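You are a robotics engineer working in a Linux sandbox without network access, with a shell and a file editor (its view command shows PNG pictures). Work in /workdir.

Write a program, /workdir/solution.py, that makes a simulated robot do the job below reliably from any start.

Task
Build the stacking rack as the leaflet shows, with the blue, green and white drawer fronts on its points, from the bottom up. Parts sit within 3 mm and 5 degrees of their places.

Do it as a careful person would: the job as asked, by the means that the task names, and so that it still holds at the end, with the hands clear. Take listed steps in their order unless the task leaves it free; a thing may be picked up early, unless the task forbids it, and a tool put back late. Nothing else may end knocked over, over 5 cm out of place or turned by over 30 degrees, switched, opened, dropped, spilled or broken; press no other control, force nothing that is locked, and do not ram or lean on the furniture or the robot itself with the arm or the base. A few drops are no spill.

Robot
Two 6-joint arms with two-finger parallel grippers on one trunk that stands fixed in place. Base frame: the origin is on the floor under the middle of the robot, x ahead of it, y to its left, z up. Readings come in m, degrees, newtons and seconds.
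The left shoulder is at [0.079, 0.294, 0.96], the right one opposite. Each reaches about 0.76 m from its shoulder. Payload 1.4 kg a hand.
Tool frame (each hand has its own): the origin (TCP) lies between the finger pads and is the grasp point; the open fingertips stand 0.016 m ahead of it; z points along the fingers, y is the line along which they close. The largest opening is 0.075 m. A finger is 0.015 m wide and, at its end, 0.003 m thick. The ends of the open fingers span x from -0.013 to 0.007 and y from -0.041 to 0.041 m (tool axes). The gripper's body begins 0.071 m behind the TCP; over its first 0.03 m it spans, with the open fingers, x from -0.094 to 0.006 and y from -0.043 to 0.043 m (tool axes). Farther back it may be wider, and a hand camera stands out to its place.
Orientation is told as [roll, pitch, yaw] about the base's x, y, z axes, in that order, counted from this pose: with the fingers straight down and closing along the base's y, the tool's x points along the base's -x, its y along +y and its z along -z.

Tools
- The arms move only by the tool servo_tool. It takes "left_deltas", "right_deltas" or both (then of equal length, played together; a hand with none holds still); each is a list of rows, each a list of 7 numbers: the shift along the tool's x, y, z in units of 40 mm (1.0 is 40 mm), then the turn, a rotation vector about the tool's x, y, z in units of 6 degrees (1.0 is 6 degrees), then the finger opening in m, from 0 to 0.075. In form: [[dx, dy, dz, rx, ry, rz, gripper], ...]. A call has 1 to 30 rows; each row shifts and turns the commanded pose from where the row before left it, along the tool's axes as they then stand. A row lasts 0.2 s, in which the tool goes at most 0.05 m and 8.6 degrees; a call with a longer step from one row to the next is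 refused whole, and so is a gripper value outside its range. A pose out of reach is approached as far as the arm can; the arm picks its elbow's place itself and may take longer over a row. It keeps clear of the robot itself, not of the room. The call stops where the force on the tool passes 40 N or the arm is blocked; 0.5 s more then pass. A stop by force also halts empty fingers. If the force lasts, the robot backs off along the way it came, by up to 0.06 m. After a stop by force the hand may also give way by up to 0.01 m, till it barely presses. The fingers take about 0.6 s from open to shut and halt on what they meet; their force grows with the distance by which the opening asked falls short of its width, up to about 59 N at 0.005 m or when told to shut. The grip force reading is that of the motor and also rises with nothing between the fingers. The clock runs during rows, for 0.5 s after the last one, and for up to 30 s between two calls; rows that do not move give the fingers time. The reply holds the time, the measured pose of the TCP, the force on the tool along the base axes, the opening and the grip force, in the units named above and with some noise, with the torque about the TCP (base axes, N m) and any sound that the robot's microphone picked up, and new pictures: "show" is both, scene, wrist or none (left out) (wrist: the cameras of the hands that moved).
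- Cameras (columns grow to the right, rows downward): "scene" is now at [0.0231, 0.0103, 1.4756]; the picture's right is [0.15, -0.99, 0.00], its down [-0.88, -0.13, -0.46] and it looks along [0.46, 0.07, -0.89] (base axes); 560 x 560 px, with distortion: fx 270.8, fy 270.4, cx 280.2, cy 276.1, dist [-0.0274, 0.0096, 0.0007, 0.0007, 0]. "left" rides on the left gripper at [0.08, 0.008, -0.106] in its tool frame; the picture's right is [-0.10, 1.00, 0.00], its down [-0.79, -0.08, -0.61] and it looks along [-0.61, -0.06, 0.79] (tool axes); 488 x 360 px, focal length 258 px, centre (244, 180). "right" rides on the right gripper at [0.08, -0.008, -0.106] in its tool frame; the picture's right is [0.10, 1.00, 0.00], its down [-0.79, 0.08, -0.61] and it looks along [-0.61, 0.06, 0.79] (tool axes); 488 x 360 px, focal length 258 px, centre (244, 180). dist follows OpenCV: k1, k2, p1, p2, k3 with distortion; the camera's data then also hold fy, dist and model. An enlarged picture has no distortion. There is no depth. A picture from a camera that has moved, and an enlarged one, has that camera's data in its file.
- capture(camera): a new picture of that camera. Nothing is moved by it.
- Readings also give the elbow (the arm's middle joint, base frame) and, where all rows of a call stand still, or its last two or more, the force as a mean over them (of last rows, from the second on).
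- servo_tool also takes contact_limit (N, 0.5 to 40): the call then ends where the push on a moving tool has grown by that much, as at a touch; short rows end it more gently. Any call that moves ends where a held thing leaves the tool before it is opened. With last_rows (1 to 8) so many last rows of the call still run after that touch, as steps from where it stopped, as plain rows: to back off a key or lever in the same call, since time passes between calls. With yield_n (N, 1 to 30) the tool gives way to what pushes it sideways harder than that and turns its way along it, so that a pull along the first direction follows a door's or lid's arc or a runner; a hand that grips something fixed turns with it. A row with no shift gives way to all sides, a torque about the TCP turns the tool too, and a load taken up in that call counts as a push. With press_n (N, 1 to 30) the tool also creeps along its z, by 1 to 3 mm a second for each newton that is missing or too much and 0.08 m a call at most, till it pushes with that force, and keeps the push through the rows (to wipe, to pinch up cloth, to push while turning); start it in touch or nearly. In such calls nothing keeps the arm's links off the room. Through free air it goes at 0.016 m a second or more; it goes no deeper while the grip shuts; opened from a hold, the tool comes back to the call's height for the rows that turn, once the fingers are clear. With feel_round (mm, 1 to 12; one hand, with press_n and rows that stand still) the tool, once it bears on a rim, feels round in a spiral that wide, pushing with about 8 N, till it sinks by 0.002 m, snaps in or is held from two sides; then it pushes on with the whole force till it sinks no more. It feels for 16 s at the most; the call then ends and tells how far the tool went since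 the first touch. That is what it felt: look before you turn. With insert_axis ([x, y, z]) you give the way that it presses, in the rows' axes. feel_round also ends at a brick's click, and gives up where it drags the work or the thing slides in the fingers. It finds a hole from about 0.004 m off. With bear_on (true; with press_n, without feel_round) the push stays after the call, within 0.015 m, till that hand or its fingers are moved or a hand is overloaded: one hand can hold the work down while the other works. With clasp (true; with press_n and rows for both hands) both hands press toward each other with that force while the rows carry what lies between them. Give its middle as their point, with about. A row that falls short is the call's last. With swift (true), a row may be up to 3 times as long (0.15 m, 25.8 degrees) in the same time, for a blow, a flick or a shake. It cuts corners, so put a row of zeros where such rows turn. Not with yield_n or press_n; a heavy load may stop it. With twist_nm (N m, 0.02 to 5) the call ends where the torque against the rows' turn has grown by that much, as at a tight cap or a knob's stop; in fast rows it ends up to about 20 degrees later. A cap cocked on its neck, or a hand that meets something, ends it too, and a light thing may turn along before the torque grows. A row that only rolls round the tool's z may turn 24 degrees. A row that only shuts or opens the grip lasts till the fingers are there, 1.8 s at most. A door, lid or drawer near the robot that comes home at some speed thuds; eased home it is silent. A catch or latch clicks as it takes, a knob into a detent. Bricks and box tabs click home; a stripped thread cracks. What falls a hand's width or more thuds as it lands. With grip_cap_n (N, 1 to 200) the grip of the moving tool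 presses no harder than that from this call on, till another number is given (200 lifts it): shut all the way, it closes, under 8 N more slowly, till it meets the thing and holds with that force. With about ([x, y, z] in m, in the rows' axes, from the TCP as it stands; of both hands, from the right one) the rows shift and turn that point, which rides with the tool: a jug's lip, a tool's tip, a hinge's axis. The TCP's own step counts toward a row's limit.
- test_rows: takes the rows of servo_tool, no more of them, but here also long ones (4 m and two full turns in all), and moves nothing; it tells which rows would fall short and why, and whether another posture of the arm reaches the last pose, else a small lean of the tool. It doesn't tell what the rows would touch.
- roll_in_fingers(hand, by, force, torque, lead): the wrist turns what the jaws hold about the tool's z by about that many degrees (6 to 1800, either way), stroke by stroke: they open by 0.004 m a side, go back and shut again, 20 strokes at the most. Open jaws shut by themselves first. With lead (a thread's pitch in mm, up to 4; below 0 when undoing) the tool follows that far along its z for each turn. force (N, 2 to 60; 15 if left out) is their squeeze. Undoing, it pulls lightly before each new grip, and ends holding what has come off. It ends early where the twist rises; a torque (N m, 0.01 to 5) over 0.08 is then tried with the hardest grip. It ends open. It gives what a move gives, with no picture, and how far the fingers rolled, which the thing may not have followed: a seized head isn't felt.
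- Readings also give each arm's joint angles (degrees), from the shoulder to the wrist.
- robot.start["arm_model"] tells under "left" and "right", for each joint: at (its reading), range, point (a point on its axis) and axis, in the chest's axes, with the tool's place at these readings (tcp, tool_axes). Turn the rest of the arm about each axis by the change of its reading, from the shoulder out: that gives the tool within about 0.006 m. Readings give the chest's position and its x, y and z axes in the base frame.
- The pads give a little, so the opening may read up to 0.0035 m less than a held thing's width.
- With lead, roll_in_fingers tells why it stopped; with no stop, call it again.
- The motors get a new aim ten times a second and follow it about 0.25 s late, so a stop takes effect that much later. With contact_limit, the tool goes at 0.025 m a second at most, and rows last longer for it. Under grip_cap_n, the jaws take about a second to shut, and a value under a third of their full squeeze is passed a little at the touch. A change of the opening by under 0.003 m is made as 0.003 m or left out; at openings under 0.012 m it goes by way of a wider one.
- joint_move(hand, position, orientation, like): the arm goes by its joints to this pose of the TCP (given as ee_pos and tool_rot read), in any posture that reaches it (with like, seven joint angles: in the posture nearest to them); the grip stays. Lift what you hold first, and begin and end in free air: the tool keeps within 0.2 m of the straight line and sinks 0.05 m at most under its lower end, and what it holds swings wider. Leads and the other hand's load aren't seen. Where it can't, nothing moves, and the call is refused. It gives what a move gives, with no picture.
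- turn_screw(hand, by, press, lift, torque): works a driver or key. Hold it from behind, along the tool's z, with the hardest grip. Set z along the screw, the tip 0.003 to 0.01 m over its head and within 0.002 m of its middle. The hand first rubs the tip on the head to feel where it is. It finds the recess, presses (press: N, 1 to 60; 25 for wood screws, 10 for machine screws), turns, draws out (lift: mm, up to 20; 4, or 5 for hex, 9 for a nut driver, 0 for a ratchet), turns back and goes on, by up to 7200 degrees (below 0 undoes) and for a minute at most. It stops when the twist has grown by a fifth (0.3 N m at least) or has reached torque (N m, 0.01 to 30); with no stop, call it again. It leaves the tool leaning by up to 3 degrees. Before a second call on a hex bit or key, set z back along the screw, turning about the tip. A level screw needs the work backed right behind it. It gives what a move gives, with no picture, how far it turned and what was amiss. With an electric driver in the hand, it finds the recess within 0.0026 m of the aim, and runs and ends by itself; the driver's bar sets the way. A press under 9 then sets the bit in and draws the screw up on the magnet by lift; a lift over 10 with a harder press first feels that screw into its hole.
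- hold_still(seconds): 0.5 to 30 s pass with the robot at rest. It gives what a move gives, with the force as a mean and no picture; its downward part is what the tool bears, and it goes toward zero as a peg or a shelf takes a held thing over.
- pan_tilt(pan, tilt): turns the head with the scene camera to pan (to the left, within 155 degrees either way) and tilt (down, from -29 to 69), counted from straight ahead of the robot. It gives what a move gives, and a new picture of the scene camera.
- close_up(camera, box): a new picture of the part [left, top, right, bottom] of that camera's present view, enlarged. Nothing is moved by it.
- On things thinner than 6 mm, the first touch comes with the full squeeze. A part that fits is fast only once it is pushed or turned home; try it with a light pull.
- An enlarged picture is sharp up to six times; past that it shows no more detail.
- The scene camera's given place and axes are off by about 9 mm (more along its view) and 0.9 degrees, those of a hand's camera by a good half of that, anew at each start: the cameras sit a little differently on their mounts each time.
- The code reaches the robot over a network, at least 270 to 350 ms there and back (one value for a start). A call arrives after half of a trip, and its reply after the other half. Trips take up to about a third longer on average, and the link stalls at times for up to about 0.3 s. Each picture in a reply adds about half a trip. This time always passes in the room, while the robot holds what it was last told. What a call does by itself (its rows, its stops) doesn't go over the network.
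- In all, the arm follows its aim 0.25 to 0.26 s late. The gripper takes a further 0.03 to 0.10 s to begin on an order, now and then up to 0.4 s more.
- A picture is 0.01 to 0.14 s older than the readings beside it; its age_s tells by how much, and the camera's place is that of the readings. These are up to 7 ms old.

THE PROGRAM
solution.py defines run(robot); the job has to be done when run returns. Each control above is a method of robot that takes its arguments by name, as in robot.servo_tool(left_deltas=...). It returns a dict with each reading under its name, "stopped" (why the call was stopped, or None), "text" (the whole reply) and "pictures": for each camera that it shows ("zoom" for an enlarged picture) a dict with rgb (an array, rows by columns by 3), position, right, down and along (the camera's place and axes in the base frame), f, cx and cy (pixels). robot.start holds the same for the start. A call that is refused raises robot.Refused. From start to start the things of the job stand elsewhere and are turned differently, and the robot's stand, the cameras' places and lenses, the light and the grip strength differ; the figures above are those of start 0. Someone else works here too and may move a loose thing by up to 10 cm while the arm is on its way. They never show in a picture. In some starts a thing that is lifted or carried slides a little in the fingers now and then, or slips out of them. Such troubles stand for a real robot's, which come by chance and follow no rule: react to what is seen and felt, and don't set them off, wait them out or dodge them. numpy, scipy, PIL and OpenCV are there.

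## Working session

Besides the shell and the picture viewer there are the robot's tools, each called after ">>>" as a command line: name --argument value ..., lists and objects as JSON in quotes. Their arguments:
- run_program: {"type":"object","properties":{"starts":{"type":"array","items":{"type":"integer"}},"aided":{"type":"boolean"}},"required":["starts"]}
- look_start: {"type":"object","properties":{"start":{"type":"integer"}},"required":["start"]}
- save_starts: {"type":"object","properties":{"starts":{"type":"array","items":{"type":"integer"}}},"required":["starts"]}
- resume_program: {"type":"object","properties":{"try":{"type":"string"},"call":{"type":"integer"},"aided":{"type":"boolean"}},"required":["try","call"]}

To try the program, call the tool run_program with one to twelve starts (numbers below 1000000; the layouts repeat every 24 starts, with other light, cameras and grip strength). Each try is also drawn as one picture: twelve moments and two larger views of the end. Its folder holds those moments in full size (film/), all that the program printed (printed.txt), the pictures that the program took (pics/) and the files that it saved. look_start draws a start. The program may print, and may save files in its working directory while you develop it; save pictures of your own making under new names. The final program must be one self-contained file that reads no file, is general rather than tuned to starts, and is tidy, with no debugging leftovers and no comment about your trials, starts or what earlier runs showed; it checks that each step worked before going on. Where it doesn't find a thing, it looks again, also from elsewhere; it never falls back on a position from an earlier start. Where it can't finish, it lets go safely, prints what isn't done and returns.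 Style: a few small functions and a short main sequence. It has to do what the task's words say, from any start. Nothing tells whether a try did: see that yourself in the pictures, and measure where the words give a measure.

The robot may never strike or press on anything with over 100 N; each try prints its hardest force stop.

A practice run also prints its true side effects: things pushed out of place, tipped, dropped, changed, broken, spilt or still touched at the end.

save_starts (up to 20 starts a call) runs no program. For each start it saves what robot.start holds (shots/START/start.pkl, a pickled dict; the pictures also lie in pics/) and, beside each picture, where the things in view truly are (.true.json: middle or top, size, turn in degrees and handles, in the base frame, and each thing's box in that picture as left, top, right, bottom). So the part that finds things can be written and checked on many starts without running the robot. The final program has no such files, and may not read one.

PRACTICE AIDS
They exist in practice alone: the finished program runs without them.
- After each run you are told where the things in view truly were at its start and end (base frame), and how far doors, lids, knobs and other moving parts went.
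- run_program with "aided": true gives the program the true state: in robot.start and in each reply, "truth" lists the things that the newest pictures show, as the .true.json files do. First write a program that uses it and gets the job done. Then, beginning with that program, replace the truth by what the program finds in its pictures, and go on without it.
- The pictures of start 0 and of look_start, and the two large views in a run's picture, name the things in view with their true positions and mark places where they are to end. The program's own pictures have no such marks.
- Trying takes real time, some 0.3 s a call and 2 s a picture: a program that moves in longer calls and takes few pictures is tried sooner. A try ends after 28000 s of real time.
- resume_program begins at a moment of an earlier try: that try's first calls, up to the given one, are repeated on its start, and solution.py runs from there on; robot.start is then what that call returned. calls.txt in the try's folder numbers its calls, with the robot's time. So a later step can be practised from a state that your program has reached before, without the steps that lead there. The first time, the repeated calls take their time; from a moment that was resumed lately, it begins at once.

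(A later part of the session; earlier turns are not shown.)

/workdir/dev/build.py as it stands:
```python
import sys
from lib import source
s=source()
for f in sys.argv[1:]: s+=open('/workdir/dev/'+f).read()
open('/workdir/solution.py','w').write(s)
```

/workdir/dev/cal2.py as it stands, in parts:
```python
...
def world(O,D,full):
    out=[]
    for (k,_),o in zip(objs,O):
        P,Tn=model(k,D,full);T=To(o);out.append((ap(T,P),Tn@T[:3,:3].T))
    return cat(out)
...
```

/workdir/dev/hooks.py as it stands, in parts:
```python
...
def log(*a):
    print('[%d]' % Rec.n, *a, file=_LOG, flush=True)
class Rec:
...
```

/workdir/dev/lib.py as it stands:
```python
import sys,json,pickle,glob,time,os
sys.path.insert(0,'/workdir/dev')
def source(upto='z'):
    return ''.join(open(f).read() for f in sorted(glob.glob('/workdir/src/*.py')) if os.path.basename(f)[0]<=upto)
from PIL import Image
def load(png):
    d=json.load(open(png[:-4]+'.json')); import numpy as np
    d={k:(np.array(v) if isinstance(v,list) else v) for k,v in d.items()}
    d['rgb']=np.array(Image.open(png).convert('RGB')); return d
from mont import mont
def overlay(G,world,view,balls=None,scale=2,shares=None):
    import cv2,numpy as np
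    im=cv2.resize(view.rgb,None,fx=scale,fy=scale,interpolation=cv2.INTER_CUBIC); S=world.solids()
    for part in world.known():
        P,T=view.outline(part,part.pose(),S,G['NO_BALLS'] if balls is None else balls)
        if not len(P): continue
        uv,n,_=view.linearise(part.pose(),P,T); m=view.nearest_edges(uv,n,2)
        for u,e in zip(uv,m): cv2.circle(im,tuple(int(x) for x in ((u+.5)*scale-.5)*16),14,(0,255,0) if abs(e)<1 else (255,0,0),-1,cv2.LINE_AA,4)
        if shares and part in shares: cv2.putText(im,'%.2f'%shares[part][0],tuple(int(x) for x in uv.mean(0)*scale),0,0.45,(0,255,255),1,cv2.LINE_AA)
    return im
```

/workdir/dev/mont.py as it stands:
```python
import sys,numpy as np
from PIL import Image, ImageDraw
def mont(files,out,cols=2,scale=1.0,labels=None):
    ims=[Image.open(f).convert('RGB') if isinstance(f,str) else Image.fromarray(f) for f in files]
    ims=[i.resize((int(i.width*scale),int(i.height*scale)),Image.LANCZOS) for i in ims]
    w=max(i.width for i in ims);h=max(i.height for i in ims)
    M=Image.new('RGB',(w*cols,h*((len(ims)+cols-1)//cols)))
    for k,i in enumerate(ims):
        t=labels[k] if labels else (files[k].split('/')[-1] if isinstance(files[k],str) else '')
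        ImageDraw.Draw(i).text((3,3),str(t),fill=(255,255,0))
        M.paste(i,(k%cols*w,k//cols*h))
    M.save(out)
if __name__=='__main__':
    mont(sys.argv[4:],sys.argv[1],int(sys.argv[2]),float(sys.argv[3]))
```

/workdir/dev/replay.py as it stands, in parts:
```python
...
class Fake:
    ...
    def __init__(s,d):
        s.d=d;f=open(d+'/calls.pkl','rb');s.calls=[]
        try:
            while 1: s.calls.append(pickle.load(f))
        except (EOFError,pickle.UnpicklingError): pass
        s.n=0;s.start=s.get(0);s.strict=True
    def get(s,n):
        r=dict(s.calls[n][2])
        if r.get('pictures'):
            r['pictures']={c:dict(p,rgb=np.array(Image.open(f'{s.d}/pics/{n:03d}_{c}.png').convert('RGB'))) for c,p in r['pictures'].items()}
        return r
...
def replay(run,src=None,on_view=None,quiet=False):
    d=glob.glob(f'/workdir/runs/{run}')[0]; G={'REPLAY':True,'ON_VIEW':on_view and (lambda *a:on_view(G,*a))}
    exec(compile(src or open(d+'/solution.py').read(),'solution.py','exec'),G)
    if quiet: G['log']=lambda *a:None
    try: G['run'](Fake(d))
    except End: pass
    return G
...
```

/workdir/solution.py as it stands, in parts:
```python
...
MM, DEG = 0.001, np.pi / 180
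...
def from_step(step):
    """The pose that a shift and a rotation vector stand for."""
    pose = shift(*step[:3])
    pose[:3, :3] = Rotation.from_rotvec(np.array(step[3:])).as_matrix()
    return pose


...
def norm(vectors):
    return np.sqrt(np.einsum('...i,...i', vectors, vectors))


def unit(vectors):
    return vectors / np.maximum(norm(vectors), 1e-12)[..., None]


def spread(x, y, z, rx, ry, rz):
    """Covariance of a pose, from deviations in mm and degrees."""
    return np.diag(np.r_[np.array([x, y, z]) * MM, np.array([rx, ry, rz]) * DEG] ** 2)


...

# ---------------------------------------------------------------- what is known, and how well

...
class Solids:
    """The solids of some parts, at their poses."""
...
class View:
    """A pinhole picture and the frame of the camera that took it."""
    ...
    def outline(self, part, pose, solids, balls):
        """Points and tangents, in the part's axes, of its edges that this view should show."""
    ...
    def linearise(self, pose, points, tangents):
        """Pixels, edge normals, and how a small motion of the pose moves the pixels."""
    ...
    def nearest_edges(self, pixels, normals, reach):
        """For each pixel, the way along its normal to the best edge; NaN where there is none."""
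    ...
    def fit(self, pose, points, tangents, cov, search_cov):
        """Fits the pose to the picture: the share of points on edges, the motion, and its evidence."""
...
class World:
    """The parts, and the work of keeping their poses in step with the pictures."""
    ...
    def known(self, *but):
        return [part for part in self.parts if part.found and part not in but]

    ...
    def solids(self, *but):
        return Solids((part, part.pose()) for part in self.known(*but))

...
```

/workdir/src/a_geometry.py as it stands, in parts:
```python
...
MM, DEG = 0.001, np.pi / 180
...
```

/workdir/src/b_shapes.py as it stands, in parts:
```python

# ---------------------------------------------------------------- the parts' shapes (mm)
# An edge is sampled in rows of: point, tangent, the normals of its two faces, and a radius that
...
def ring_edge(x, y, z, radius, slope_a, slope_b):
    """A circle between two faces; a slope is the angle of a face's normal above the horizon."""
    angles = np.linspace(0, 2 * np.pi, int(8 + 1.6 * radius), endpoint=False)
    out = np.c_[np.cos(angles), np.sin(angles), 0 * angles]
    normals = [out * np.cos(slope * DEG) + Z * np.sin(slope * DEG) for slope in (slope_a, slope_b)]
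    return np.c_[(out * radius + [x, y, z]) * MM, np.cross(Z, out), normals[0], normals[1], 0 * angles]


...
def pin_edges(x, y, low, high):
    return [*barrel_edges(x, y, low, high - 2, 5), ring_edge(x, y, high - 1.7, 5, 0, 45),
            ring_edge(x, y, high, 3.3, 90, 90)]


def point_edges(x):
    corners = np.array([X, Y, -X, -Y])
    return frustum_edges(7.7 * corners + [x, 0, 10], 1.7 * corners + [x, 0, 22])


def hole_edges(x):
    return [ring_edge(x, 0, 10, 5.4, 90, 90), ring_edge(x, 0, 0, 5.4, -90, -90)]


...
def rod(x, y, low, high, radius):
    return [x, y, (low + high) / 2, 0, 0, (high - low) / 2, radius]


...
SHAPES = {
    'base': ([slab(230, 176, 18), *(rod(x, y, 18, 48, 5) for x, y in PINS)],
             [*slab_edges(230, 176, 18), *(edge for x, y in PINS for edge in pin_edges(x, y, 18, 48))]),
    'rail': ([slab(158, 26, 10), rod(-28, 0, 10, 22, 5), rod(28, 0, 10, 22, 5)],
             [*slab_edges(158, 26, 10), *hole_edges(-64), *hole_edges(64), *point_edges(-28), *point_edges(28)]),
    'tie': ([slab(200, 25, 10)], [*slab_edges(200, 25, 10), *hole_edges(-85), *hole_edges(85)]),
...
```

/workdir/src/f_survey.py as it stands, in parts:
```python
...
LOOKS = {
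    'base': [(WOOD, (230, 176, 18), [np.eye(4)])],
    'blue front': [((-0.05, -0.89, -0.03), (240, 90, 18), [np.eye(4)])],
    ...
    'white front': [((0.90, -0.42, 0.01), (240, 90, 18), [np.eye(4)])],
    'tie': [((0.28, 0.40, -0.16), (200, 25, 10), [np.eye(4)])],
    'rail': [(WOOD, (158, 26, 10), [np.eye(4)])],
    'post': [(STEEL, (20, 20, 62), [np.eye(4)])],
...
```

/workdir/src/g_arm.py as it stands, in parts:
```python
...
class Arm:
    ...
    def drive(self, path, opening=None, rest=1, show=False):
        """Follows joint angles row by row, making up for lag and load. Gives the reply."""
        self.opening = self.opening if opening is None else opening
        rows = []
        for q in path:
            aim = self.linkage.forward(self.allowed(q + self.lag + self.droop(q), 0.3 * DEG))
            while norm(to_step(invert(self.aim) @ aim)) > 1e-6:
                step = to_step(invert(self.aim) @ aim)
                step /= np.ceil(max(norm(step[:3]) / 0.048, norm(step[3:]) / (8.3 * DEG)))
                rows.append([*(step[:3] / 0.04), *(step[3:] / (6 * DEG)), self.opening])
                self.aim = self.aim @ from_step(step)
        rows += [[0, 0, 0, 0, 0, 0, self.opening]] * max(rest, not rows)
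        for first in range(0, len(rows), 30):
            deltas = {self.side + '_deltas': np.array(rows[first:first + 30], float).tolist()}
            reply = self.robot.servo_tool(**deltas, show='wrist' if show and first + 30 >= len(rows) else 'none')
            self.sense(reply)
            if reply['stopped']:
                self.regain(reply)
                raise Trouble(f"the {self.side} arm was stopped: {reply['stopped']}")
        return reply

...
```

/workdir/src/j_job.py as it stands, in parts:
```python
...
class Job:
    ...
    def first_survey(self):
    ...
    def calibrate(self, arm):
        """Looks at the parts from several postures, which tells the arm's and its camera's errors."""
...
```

View /workdir/runs/013_start48/film.png

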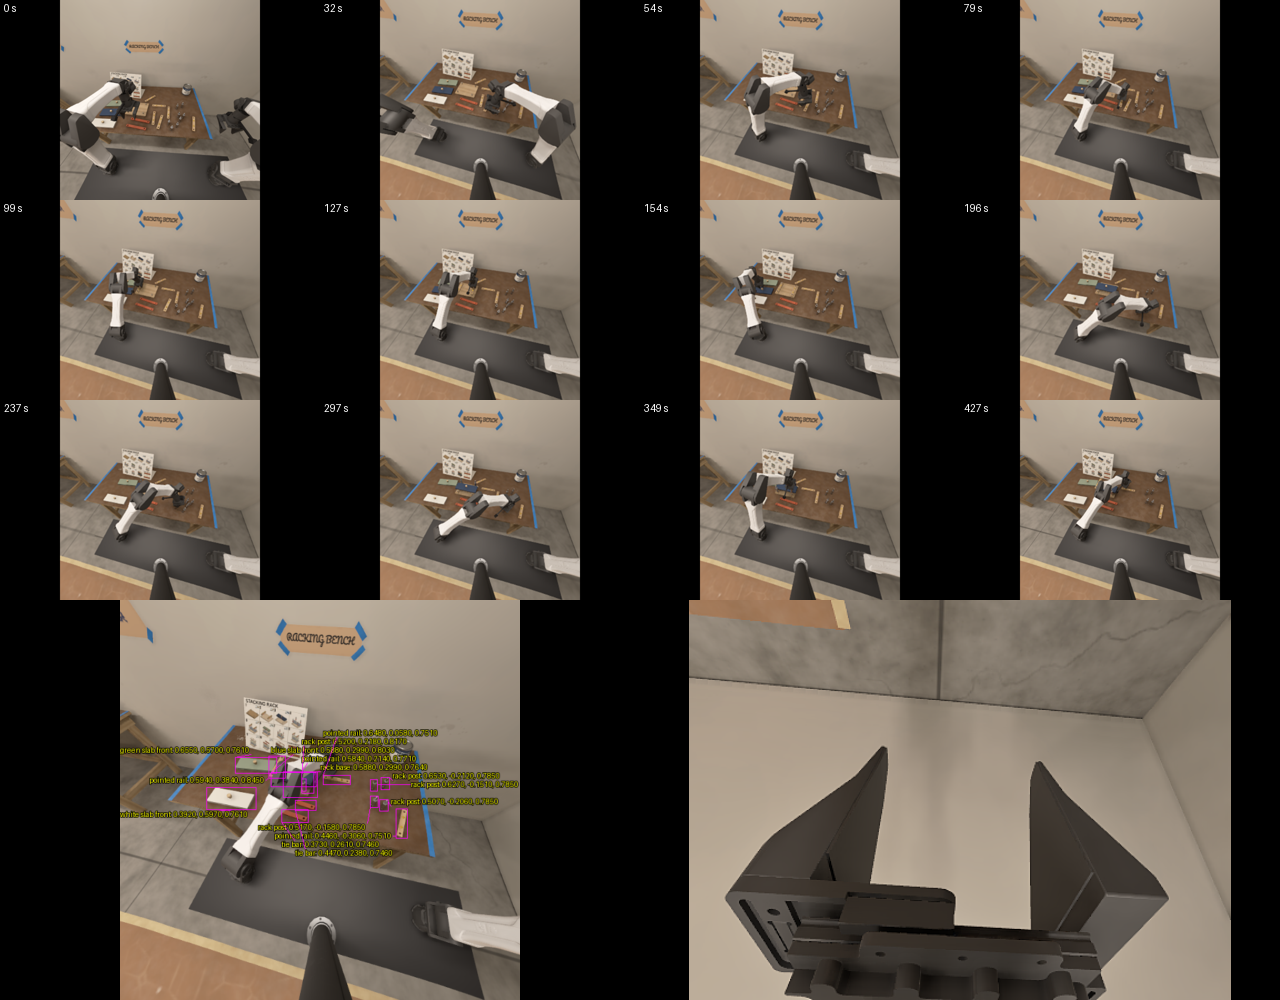

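```bash
cd /workdir && tail -12 runs/013_start48/calls.txt | cut -c1-250; ls runs/013_start48/pics | tail -8; cat runs/013_start48/printed.txt | tail -5; python3 - <<'E'
import pickle
f=open('/workdir/runs/013_start48/calls.pkl','rb');c=[]
try:
    while 1:c.append(pickle.load(f))
except EOFError:pass
for n in range(140,len(c)):
    r=c[n][2];print(n,c[n][0],r['left_ee_pos'],r['left_tool_rot'],r['left_force'],r['left_grip_width'])
print(c[-1][2]['text'])
for r in c[::-1]:
    if r[2].get('truth'): print(r[2]['truth']);break
E
cd dev; SHOW="141 142" SC=1.3 python3 replay.py 013_start48
```

```text
136 399.9 s servo_tool
137 403.9 s servo_tool
138 405.8 s servo_tool
139 408.7 s servo_tool
140 412.8 s servo_tool
141 415.9 s servo_tool
142 418.9 s servo_tool
143 421.0 s servo_tool
144 422.3 s servo_tool
145 423.6 s servo_tool
146 424.9 s servo_tool
147 426.5 s servo_tool
175_left.json
175_left.png
176_left.json
176_left.png
178_left.json
178_left.png
179_left.json
179_left.png
    take(arm,part,G.turns[t]@G.poses[g],G.widths[g]); log('width',arm.width)
    ~~~~^^^^^^^^^^^^^^^^^^^^^^^^^^^^^^^^^^^^^^^^^^^^
  File "solution.py", line 995, in take
    raise Trouble(f'the fingers missed the {part.name}')
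<run_path>.Trouble: the fingers missed the rail
140 servo_tool [0.6467, 0.0767, 0.8467] [0.0, -38.8, -28.5] [2.6, -1.5, 0.0] 0.0246
141 servo_tool [0.649, 0.0766, 0.8002] [0.0, -39.2, -28.2] [0.4, 0.3, 0.4] 0.0246
142 servo_tool [0.6487, 0.078, 0.7978] [0.3, -38.9, -28.6] [1.5, -0.4, 0.7] 0.0246
143 servo_tool [0.6499, 0.0778, 0.7797] [0.3, -39.2, -28.7] [-1.9, -0.5, 0.5] 0.0246
144 servo_tool [0.6508, 0.0775, 0.7792] [0.4, -39.6, -28.7] [-10.7, 3.7, 2.7] 0.0246
145 servo_tool [0.651, 0.0768, 0.7795] [0.4, -39.7, -28.8] [-1.7, 0.1, 0.9] 0.0246
146 servo_tool [0.6515, 0.077, 0.7794] [0.4, -39.8, -28.7] [-2.4, 1.0, 1.6] 0.0246
147 servo_tool [0.6532, 0.0761, 0.7803] [0.3, -40.3, -28.7] [0.1, 0.5, 0.9] 0.0
time: 426.5
left_ee_pos: [0.6532, 0.0761, 0.7803]
left_tool_rot: [0.3, -40.3, -28.7]
left_force: [0.1, 0.5, 0.9]
left_mean force: [-0.54, 0.34, 1.51]
left_wrist_torque: [-0.01, 0.03, 0.02]
left_grip_width: 0.0
left_gripper_force: 44.9
left_joint angles: [19.7, 69.9, 0.0, 47.3, 22.8, 84.5, -6.9]
left_elbow: [0.312, 0.2099, 1.0511]
right_ee_pos: [0.0594, -0.5918, 1.0836]
right_tool_rot: [0.1, -19.9, -90.1]
right_force: [0.7, 1.2, 0.1]
right_mean force: [0.06, 0.0, 0.05]
right_wrist_torque: [0.0, -0.01, 0.01]
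right_grip_width: 0.075
right_gripper_force: 0.0
right_joint angles: [-90.2, 0.0, 0.0, 80.3, 79.8, 89.9, 0.0]
right_elbow: [0.0599, -0.3199, 1.2239]
left joints allow a turn about the tool's z of: [110.0, -120.0]
chest position: [0.0, 0.0002, 0.96]
chest axes: [[1.0, 0.0, 0.0], [0.0, 1.0, 0.0], [0.0, 0.0, 1.0]]
head pan, tilt: [12.0, 57.0]
[{'name': 'rack base', 'centre': [0.588, 0.299, 0.764], 'size': [0.23, 0.176, 0.048], 'yaw': -93.0, 'tilt': 0, 'foot_top_z': [0.74, 0.788]}, {'name': 'pointed rail', 'centre': [0.584, 0.214, 0.771], 'size': [0.026, 0.158, 0.022], 'yaw': 87.0, 'tilt': 0, 'foot_top_z': [0.76, 0.782]}, {'name': 'pointed rail', 'centre': [0.594, 0.384, 0.845], 'size': [0.026, 0.158, 0.022], 'yaw': -93.0, 'tilt': 0, 'foot_top_z': [0.834, 0.856]}, {'name': 'blue slab front', 'centre': [0.588, 0.299, 0.803], 'size': [0.24, 0.09, 0.042], 'yaw': -93.0, 'tilt': 0, 'foot_top_z': [0.782, 0.824]}, {'name': 'rack post', 'centre': [0.657, 0.381, 0.817], 'size': [0.022, 0.022, 0.09], 'yaw': -138.0, 'tilt': 0, 'foot_top_z': [0.772, 0.862]}, {'name': 'rack post', 'centre': [0.648, 0.211, 0.817], 'size': [0.022, 0.022, 0.09], 'yaw': 28.0, 'tilt': 0, 'foot_top_z': [0.772, 0.862]}, {'name': 'rack post', 'centre': [0.517, -0.158, 0.785], 'size': [0.022, 0.022, 0.09], 'yaw': -93.0, 'tilt': 0, 'foot_top_z': [0.74, 0.83]}, {'name': 'rack post', 'centre': [0.627, -0.151, 0.785], 'size': [0.022, 0.022, 0.09], 'yaw': -101.0, 'tilt': 0, 'foot_top_z': [0.74, 0.83]}, {'name': 'pointed rail', 'centre': [0.593, 0.384, 0.771], 'size': [0.026, 0.158, 0.022], 'yaw': -93.0, 'tilt': 0, 'foot_top_z': [0.76, 0.782]}, {'name': 'pointed rail', 'centre': [0.446, -0.306, 0.751], 'size': [0.026, 0.158, 0.022], 'yaw': 77.0, 'tilt': 0, 'foot_top_z': [0.74, 0.762]}, {'name': 'green slab front', 'centre':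 [0.655, 0.57, 0.761], 'size': [0.24, 0.09, 0.042], 'yaw': -84.0, 'tilt': 0, 'foot_top_z': [0.74, 0.782]}, {'name': 'rack post', 'centre': [0.529, 0.387, 0.817], 'size': [0.022, 0.022, 0.09], 'yaw': -77.0, 'tilt': 0, 'foot_top_z': [0.772, 0.862]}, {'name': 'rack post', 'centre': [0.52, 0.218, 0.817], 'size': [0.022, 0.022, 0.09], 'yaw': -72.0, 'tilt': 0, 'foot_top_z': [0.772, 0.862]}, {'name': 'rack post', 'centre': [0.507, -0.206, 0.785], 'size': [0.022, 0.022, 0.09], 'yaw': -89.0, 'tilt': 0, 'foot_top_z': [0.74, 0.83]}, {'name': 'rack post', 'centre': [0.653, -0.212, 0.785], 'size': [0.022, 0.022, 0.09], 'yaw': -54.0, 'tilt': 0, 'foot_top_z': [0.74, 0.83]}, {'name': 'pointed rail', 'centre': [0.765, 0.176, 0.751], 'size': [0.026, 0.158, 0.022], 'yaw': 44.0, 'tilt': 0, 'foot_top_z': [0.74, 0.762]}]Traceback (most recent call last):
  File "/workdir/dev/replay.py", line 38, in <module>
    replay(sys.argv[1],src,on_view,bool(os.environ.get('QUIET',show)))
    ~~~~~~^^^^^^^^^^^^^^^^^^^^^^^^^^^^^^^^^^^^^^^^^^^^^^^^^^^^^^^^^^^^
  File "/workdir/dev/replay.py", line 29, in replay
    try: G['run'](Fake(d))
         ~~~~~~~~^^^^^^^^^
  File "solution.py", line 1156, in run
    view=job.first_survey(); log('missing',[p.name for p in w.parts if not p.found])
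  File "solution.py", line 1085, in first_survey
    self.robot.pan_tilt(pan=12, tilt=57)
    ~~~~~~~~~~~~~~~~~~~^^^^^^^^^^^^^^^^^
  File "solution.py", line 1136, in f
    r = getattr(s._r, name)(**k); Rec.n += 1; s._save(name, k, r); s.last = r
  File "/workdir/dev/replay.py", line 23, in f
    return s.get(s.n)
           ~~~~~^^^^^
  File "/workdir/dev/replay.py", line 16, in get
    r['pictures']={c:dict(p,rgb=np.array(Image.open(f'{s.d}/pics/{n:03d}_{c}.png').convert('RGB'))) for c,p in r['pictures'].items()}
                                         ~~~~~~~~~~^^^^^^^^^^^^^^^^^^^^^^^^^^^^^^^
    fp = builtins.open(filename, "rb")
FileNotFoundError: [Errno 2] No such file or directory: '/workdir/runs/013_start48/pics/003_scene.png'
```

```bash
cd /workdir && ls runs/013_start48/pics | grep png | tr '\n' ' ' | cut -c1-1500; echo; head -14 runs/013_start48/calls.txt; ls runs/012_start50/pics | grep png | tr '\n' ' ' | cut -c1-500; cat runs/013_start48/pics/179_left.json
```

```text
000_left.png 000_right.png 000_scene.png 004_scene.png 005_zoom.png 006_zoom.png 007_zoom.png 008_zoom.png 009_zoom.png 010_zoom.png 011_right.png 013_right.png 014_right.png 016_right.png 017_right.png 021_left.png 022_left.png 024_left.png 026_left.png 027_left.png 029_left.png 030_left.png 032_left.png 036_left.png 037_left.png 039_left.png 040_left.png 042_left.png 045_left.png 046_left.png 048_left.png 055_left.png 057_left.png 058_left.png 060_left.png 061_left.png 062_left.png 064_left.png 066_left.png 068_left.png 069_left.png 070_left.png 077_left.png 079_left.png 080_left.png 081_left.png 083_left.png 084_left.png 085_left.png 088_left.png 089_left.png 090_left.png 092_left.png 095_left.png 096_left.png 098_left.png 099_left.png 100_left.png 101_left.png 104_left.png 105_left.png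 106_left.png 108_left.png 111_left.png 112_left.png 114_left.png 115_left.png 116_left.png 117_left.png 118_left.png 120_left.png 121_left.png 123_left.png 124_left.png 126_left.png 127_left.png 128_left.png 129_left.png 134_left.png 135_left.png 136_left.png 137_left.png 139_left.png 140_left.png 142_left.png 143_left.png 145_left.png 146_left.png 150_left.png 151_left.png 153_left.png 154_left.png 155_left.png 157_left.png 158_left.png 159_left.png 161_left.png 166_left.png 167_left.png 168_left.png 170_left.png 171_left.png 172_left.png 173_left.png 175_left.png 176_left.png 178_left.png 179_left.png 

1 4.3 s servo_tool
2 8.4 s servo_tool
3 9.9 s pan_tilt
4 10.4 s close_up
5 11.0 s close_up
6 11.5 s close_up
7 12.1 s close_up
8 12.6 s close_up
9 13.2 s close_up
10 22.8 s servo_tool
11 26.7 s servo_tool
12 32.5 s servo_tool
13 36.5 s servo_tool
14 39.7 s servo_tool
000_left.png 000_right.png 000_scene.png 
{"position": [0.5395, 0.1453, 0.831], "right": [0.5416, 0.8382, 0.0643], "down": [0.1627, -0.1795, 0.9703], "along": [0.8247, -0.515, -0.2335], "f": 257.9, "cx": 244.0, "cy": 180.0, "age_s": 0.031}
```

```bash
cd /workdir/dev && python3 - <<'E'
s=open('replay.py').read()
s=s.replace("s.n=0;s.start=s.get(0);s.strict=True","""s.files={};it={c:iter(sorted(glob.glob(f'{d}/pics/*_{c}.png'),key=lambda f:int(os.path.basename(f).split('_')[0]))) for c in ('left','right','scene','zoom')}
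        for n,c in enumerate(s.calls):
            for cam in c[2].get('pictures') or {}: s.files[n,cam]=next(it[cam],None)
        s.n=0;s.start=s.get(0);s.strict=True""")
s=s.replace("f'{s.d}/pics/{n:03d}_{c}.png'","s.files[n,c]")
open('replay.py','w').write(s)
E
SHOW="141 142" SC=1.6 python3 replay.py 013_start48; ls ../runs/013_start48/film
```

```text
00_0s.png
01_32s.png
02_54s.png
03_79s.png
04_99s.png
05_127s.png
06_154s.png
07_196s.png
08_237s.png
09_297s.png
10_349s.png
11_427s.png
```

View /workdir/v/a.png

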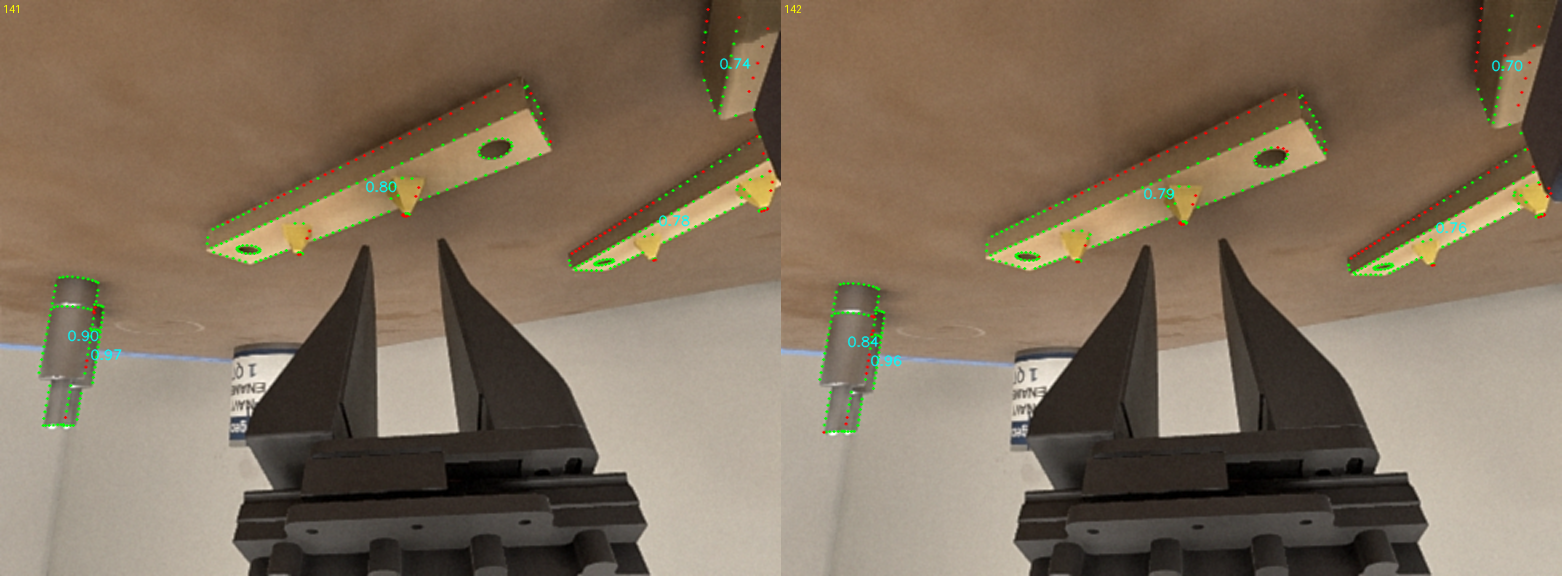

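```bash
cd /workdir/dev && python3 - <<'E'
import re
p='/workdir/src/b_shapes.py';s=open(p).read()
s=s.replace("[x, 0, 10], 1.7","[x, 0, 12], 1.7").replace("ring_edge(x, 0, 10, 5.4","ring_edge(x, 0, 12, 5.4")
s=s.replace("230, 176, 18","230, 176, 20").replace("rod(x, y, 18, 48, 5)","rod(x, y, 20, 48, 5)").replace("pin_edges(x, y, 18, 48)","pin_edges(x, y, 20, 48)")
s=s.replace("158, 26, 10","158, 26, 12").replace("0, 10, 22, 5","0, 12, 22, 5").replace("200, 25, 10","200, 25, 12")
open(p,'w').write(s)
p='/workdir/src/f_survey.py';s=open(p).read()
s=s.replace("230, 176, 18","230, 176, 20").replace("158, 26, 10","158, 26, 12").replace("200, 25, 10","200, 25, 12")
open(p,'w').write(s)
E
cat > dims.py <<'E'
# per-edge residual analysis: replays the recorded looks with the present shapes
from replay import *
import collections
run=sys.argv[1]; d=glob.glob(f'/workdir/runs/{run}')[0]
old=open(d+'/solution.py').read(); new=source()
cut=lambda s:(s.index("# ---------------------------------------------------------------- the parts' shapes"),s.index("# ---------------------------------------------------------------- what is known"))
a,b=cut(old);c,e=cut(new)
# pass 1: record the views and the estimated poses with the old code
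rec=[]
def on_view(G,world,view,balls,out):
    if view.size[0]<600: rec.append((view.rgb,view.f,view.centre,view.camera.pose(),[(p.name,p.pose(),out.get(p)) for p in world.known()],balls))
G=replay(run,None,on_view,True) if not os.path.exists('/tmp/rec.pkl') else None
if G: pickle.dump(rec,open('/tmp/rec.pkl','wb'))
E
sed -i 's/try: G\[.run.\](Fake(d))/try: G["run"](Fake(d))\n    except G["Trouble"] as e: print("TROUBLE",e)/' replay.py; rm -f /tmp/rec.pkl; time python3 dims.py 013_start48
cat > dims2.py <<'E'
from lib import *
import numpy as np,collections
G={};exec(source(),G);globals().update(G)
rec=pickle.load(open('/tmp/rec.pkl','rb'))
class Cam:
    def __init__(s,p):s.p=p
    def pose(s):return s.p
w=World(); P={p.kind:p for p in w.parts}
acc=collections.defaultdict(list);sh=collections.defaultdict(list)
for rgb,f,c,cam,parts,balls in rec[5::2]:
    v=View(dict(rgb=rgb,f=f,cx=c[0]+.5,cy=c[1]+.5),Cam(cam)); S=Solids((P[n.split()[-1]],T) for n,T,_ in parts)
    for n,T,o in parts:
        if not o or o[0]<0.6 or o[1]<70 or norm((T-cam)[:3,3])>0.3: continue
        p=P[n.split()[-1]]; pts,tan=v.outline(p,T,S,balls)
        if len(pts)<50: continue
        cov=spread(3,3,3,1,1,1); share,step,_,_=v.fit(T,pts,tan,cov,spread(1,1,1,.5,.5,.5)); sh[p.kind].append(share)
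        T2=T@from_step(step); uv,nr,sl=v.linearise(T2,pts,tan); m=v.nearest_edges(uv,nr,3); J=np.einsum('ij,ijk->ik',nr,sl)
        ok=np.isfinite(m); acc[p.kind].append((pts[ok],tan[ok],J[ok],m[ok]))
def basis(kind,p):
    x,y,z=(p/MM).T; r=np.hypot(x,y); o=0*x; B={}
    L,W,H={'base':(230,176,20),'rail':(158,26,12),'tie':(200,25,12),'front':(240,90,18),'post':(0,0,0)}[kind]; Ls=P[kind].solids[0,3:6]*2/MM
    if kind!='post':
        L,W,H=Ls; slabp=(z<H+.01)&((np.abs(np.abs(x)-L/2)<.01)|(np.abs(np.abs(y)-W/2)<.01))
        B['halfL']=np.c_[np.sign(x)*(np.abs(np.abs(x)-L/2)<.01),o,o]; B['halfW']=np.c_[o,np.sign(y)*(np.abs(np.abs(y)-W/2)<.01)*slabp,o]
        B['bottom']=np.c_[o,o,1.0*(z<.01)]; rest=~slabp
        if kind in('rail','tie'):
            hx=64 if kind=='rail' else 85; h=rest&(np.abs(x)>50); d=np.c_[x-np.sign(x)*hx,y,o]
            B['holeR']=unit(d)*h[:,None]; B['holeX']=np.c_[np.sign(x)*h,o,o]
        if kind=='rail':
            h=rest&(np.abs(x)<50); d=unit(np.c_[x-np.sign(x)*28,y,o]); t=(z-H)/(22-H)
            B['pyrFoot']=d*(h*(1-t))[:,None];B['pyrTop']=d*(h*t)[:,None];B['pyrH']=np.c_[o,o,h*t];B['pyrX']=np.c_[np.sign(x)*h,o,o]
        if kind=='base':
            d=unit(np.c_[x-np.sign(x)*85,y-np.sign(y)*64,o]);B['pinX']=np.c_[np.sign(x)*rest,o,o];B['pinY']=np.c_[o,np.sign(y)*rest,o];B['pinR']=d*(rest&(z<47))[:,None];B['pinTopR']=d*(z>47)[:,None];B['pinH']=np.c_[o,o,1.0*(z>46)]
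        if kind=='front':
            d=unit(np.c_[x,y,o]);B['knobR']=d*(rest&(z<40))[:,None];B['knobTopR']=d*(z>40)[:,None];B['knobH']=np.c_[o,o,1.0*(z>40)]
    else:
        d=unit(np.c_[x,y,o]);B['R']=d*(r>8)[:,None];B['pinR']=d*((r<8)&(z<89))[:,None];B['topR']=d*(z>89)[:,None]
        B['foot']=np.c_[o,o,1.0*(z<.01)];B['groove']=np.c_[o,o,1.0*(np.abs(z-19)<.01)];B['pinH']=np.c_[o,o,1.0*(z>88.1)]
    return B
for kind,items in acc.items():
    A=0;b=0
    for p,t,J,m in items:
        B=basis(kind,p); D=np.stack([np.einsum('ij,ij->i',J[:,:3],v)*MM for v in B.values()],1); wt=1/(1+(m/1.0)**2)
        H=(J.T*wt)@J+np.linalg.inv(spread(3,3,3,1,1,1))*0.5; K=np.diag(wt)-(J*wt[:,None])@np.linalg.solve(H,(J.T*wt))
        A=A+D.T@K@D;b=b+D.T@K@m
    print(kind,len(items),'share %.3f'%np.mean(sh[kind]),dict(zip(B,np.linalg.solve(A+np.eye(len(b)),b).round(2).tolist())))
E
python3 dims2.py
```

```text
TROUBLE the fingers missed the rail
tie 1 share 0.886 {'halfL': 0.07, 'halfW': -0.43, 'bottom': 0.76, 'holeR': -0.34, 'holeX': 0.17}
rail 42 share 0.870 {'halfL': 0.29, 'halfW': 0.03, 'bottom': 0.55, 'holeR': -0.07, 'holeX': 0.15, 'pyrFoot': 0.52, 'pyrTop': 0.15, 'pyrH': 0.39, 'pyrX': 0.66}
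base 11 share 0.868 {'halfL': -0.24, 'halfW': 0.46, 'bottom': 0.68, 'pinX': 0.11, 'pinY': 0.17, 'pinR': -0.03, 'pinTopR': 0.06, 'pinH': 0.31}
front 18 share 0.860 {'halfL': -0.19, 'halfW': -0.33, 'bottom': 0.1, 'knobR': 0.06, 'knobTopR': 0.3, 'knobH': -0.04}
post 31 share 0.870 {'R': -0.01, 'pinR': -0.06, 'topR': 0.05, 'foot': 0.25, 'groove': 0.07, 'pinH': 0.36}
real	0m21.557s
user	0m34.847s
sys	0m0.375s
```

```bash
cd /workdir/dev && sed -i 's/7.7 \* corners/8.1 * corners/; s/point_edges(-28)/point_edges(-28.5)/; s/point_edges(28)/point_edges(28.5)/' ../src/b_shapes.py && cat plot.py x1.py; ls ../runs/006_start24; python3 -c "
import pickle
f=open('/workdir/runs/006_start24/calls.pkl','rb')
try:
    while 1:
        c=pickle.load(f);print(c[0],{k:v for k,v in c[1].items() if 'delta' not in k},list(c[2].get('pictures',{})))
except EOFError:pass"; cat ../shots/0/pics/*scene.true.json | head -c 1500
```

```text
import numpy as np, cv2
def scatter(series,xr,yr,title='',size=420,grid=0.2,lines=False):
    im=np.full((size,size,3),255,np.uint8)
    f=lambda x,y:(int((x-xr[0])/(xr[1]-xr[0])*size),int(size-(y-yr[0])/(yr[1]-yr[0])*size))
    gx,gy=(grid,grid) if np.isscalar(grid) else grid
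    for x in np.arange(np.ceil(xr[0]/gx),xr[1]/gx)*gx: cv2.line(im,f(x,yr[0]),f(x,yr[1]),(120,)*3 if abs(x)<1e-9 else (225,)*3)
    for y in np.arange(np.ceil(yr[0]/gy),yr[1]/gy)*gy: cv2.line(im,f(xr[0],y),f(xr[1],y),(120,)*3 if abs(y)<1e-9 else (225,)*3)
    for (xs,ys),c in zip(series,[(220,0,0),(0,0,220),(0,150,0),(200,120,0),(150,0,150),(0,150,150)]*3):
        P=[f(np.clip(x,*xr),np.clip(y,*yr)) for x,y in zip(xs,ys)]
        for p in P: cv2.circle(im,p,2,c,-1)
        if lines: cv2.polylines(im,[np.array(P)],False,c)
    cv2.putText(im,title,(5,30),0,0.5,(0,0,0));return im
def run(robot):
    robot=Rec(robot); job=Job(robot); t=_tm.process_time(); w=job.world
    view=job.first_survey(); w.observe(view,limit=2); log('survey cpu',_tm.process_time()-t,'missing',[p.name for p in w.parts if not p.found],'table',w.table.pose()[2,3])
    cv2.imwrite('map.png',np.dstack([np.clip(w.leeway*2000,0,255),np.clip(w.inland*2000,0,255),0*w.inland])[::-1,::-1].astype(np.uint8))
    for arm in job.arms[::-1]:
        job.calibrate(arm); log(arm.side,'offset',arm.offset.value/DEG,'sd',np.sqrt(np.diag(w.belief.cov)[arm.offset.slot])/DEG,'table',w.table.pose()[2,3])
    _pk.dump([(p.name,p.pose()) for p in w.known()],open('layout.pkl','wb')); np.savez_compressed('maps.npz',inland=w.inland,leeway=w.leeway)
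    arm=job.arms[0]; rng=np.random.default_rng(1)
    for r,h,pitch,roll,tilt in ((0.45,0.16,15,20,5),(0.58,0.15,35,-15,-10)):
        goal=shift(0.06,0.3,0.74+h)@turn(2,-0.2)@shift(r)@turn(1,np.pi-pitch*DEG)@turn(0,tilt*DEG)@turn(2,roll*DEG)
        arm.travel(arm.joints(shift(z=0.03)@goal))
        for k in range(4):
            g=shift(*rng.normal(0,0.002,3))@goal
            for i,dz in enumerate((0,0,0,0,-0.006,-0.014,0.02)):
                gg=shift(z=dz)@g; arm.drive(arm.line(gg,0.006 if dz<=0 else 0.02))
                log('err',i,((arm.pose()-gg)[:3,3]/MM).round(1),(to_step(invert(gg)@arm.pose())[3:]/DEG).round(1),'way',arm.way.astype(int),'dq',(arm.q-arm.joints(gg))/DEG,'sag',arm.sag/DEG)
    log('cpu',_tm.process_time()-t)
calls.txt
film
film.png
log.jsonl
pics
printed.txt
solution.py
{"time_s": 0.0, "things": [{"name": "rack base", "centre": [0.588, 0.299, 0.764], "size": [0.23, 0.176, 0.048], "yaw": -93.0, "tilt": 0, "foot_top_z": [0.74, 0.788], "box": [181, 193, 263, 247]}, {"name": "pointed rail", "centre": [0.446, 0.032, 0.751], "size": [0.026, 0.158, 0.022], "yaw": 77.0, "tilt": 0, "foot_top_z": [0.74, 0.762], "box": [284, 244, 310, 290]}, {"name": "pointed rail", "centre": [0.564, -0.056, 0.751], "size": [0.026, 0.158, 0.022], "yaw": -94.0, "tilt": 0, "foot_top_z": [0.74, 0.762], "box": [321, 217, 336, 260]}, {"name": "blue slab front", "centre": [0.524, 0.576, 0.761], "size": [0.24, 0.09, 0.042], "yaw": -86.0, "tilt": 0, "foot_top_z": [0.74, 0.782], "box": [116, 212, 177, 239]}, {"name": "rack post", "centre": [0.37, -0.079, 0.785], "size": [0.022, 0.022, 0.09], "yaw": -122.0, "tilt": 0, "foot_top_z": [0.74, 0.83], "box": [328, 279, 340, 298]}, {"name": "rack post", "centre": [0.426, -0.055, 0.785], "size": [0.022, 0.022, 0.09], "yaw": -61.0, "tilt":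 0, "foot_top_z": [0.74, 0.83], "box": [322, 260, 332, 279]}, {"name": "rack post", "centre": [0.517, -0.158, 0.785], "size": [0.022, 0.022, 0.09], "yaw": -93.0, "tilt": 0, "foot_top_z": [0.74, 0.83], "box": [356, 237, 370, 258]}, {"name": "rack post", "centre": [0.627, -0.151, 0.785], "size": [0.022, 0.022, 0.09], "yaw": -101.0, "tilt": 0, "foot_top_z": [0.74, 0.83], "box": [355, 209, 368, 230]}, {"name": "pointed rail", "centre": [0.486, 0.101, 0.751], "size": [0.026, 0.158, 0.022], "yaw": -90.0, "tilTraceback (most recent call last):
  File "<string>", line 3, in <module>
    f=open('/workdir/runs/006_start24/calls.pkl','rb')
FileNotFoundError: [Errno 2] No such file or directory: '/workdir/runs/006_start24/calls.pkl'
```

```bash
cd /workdir/dev && python3 - <<'E'
p='/workdir/src/g_arm.py';s=open(p).read()
s=s.replace("self.opening = self.opening if opening is None else opening","self.opening = np.clip(self.opening if opening is None else opening, 0, 0.075)")
open(p,'w').write(s)
E
cat > x4.py <<'E'
def run(robot):
    robot=Rec(robot); job=Job(robot); w=job.world
    view=job.first_survey(); log('missing',[p.name for p in w.parts if not p.found])
    for arm in job.arms[::-1]: job.calibrate(arm); log(arm.side,'offset',arm.offset.value/DEG)
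    snapshot(job)
    print('missing',[p.name for p in w.parts if not p.found],'table',round(w.table.pose()[2,3],4))
E
cat >> hooks.py <<'E'
class _P(_pk.Pickler):
    def persistent_id(s, o):
        if isinstance(o, type) and globals().get(o.__name__) is o: return o.__name__
        if isinstance(o, Rec): return 'ROBOT'
class _U(_pk.Unpickler):
    def persistent_load(s, i): return getattr(Rec, 'me', None) if i == 'ROBOT' else globals()[i]
def snapshot(job):
    if not globals().get('REPLAY'):
        _os.makedirs('snap', exist_ok=True)
        with open('snap/%04d.pkl' % (Rec.n + Rec.base), 'wb') as f: _P(f).dump(job)
def restore(path):
    with open(path, 'rb') as f: return _U(f).load()
Rec.base = 0
E
python3 build.py hooks.py x4.py
```

```text
(no output)
```

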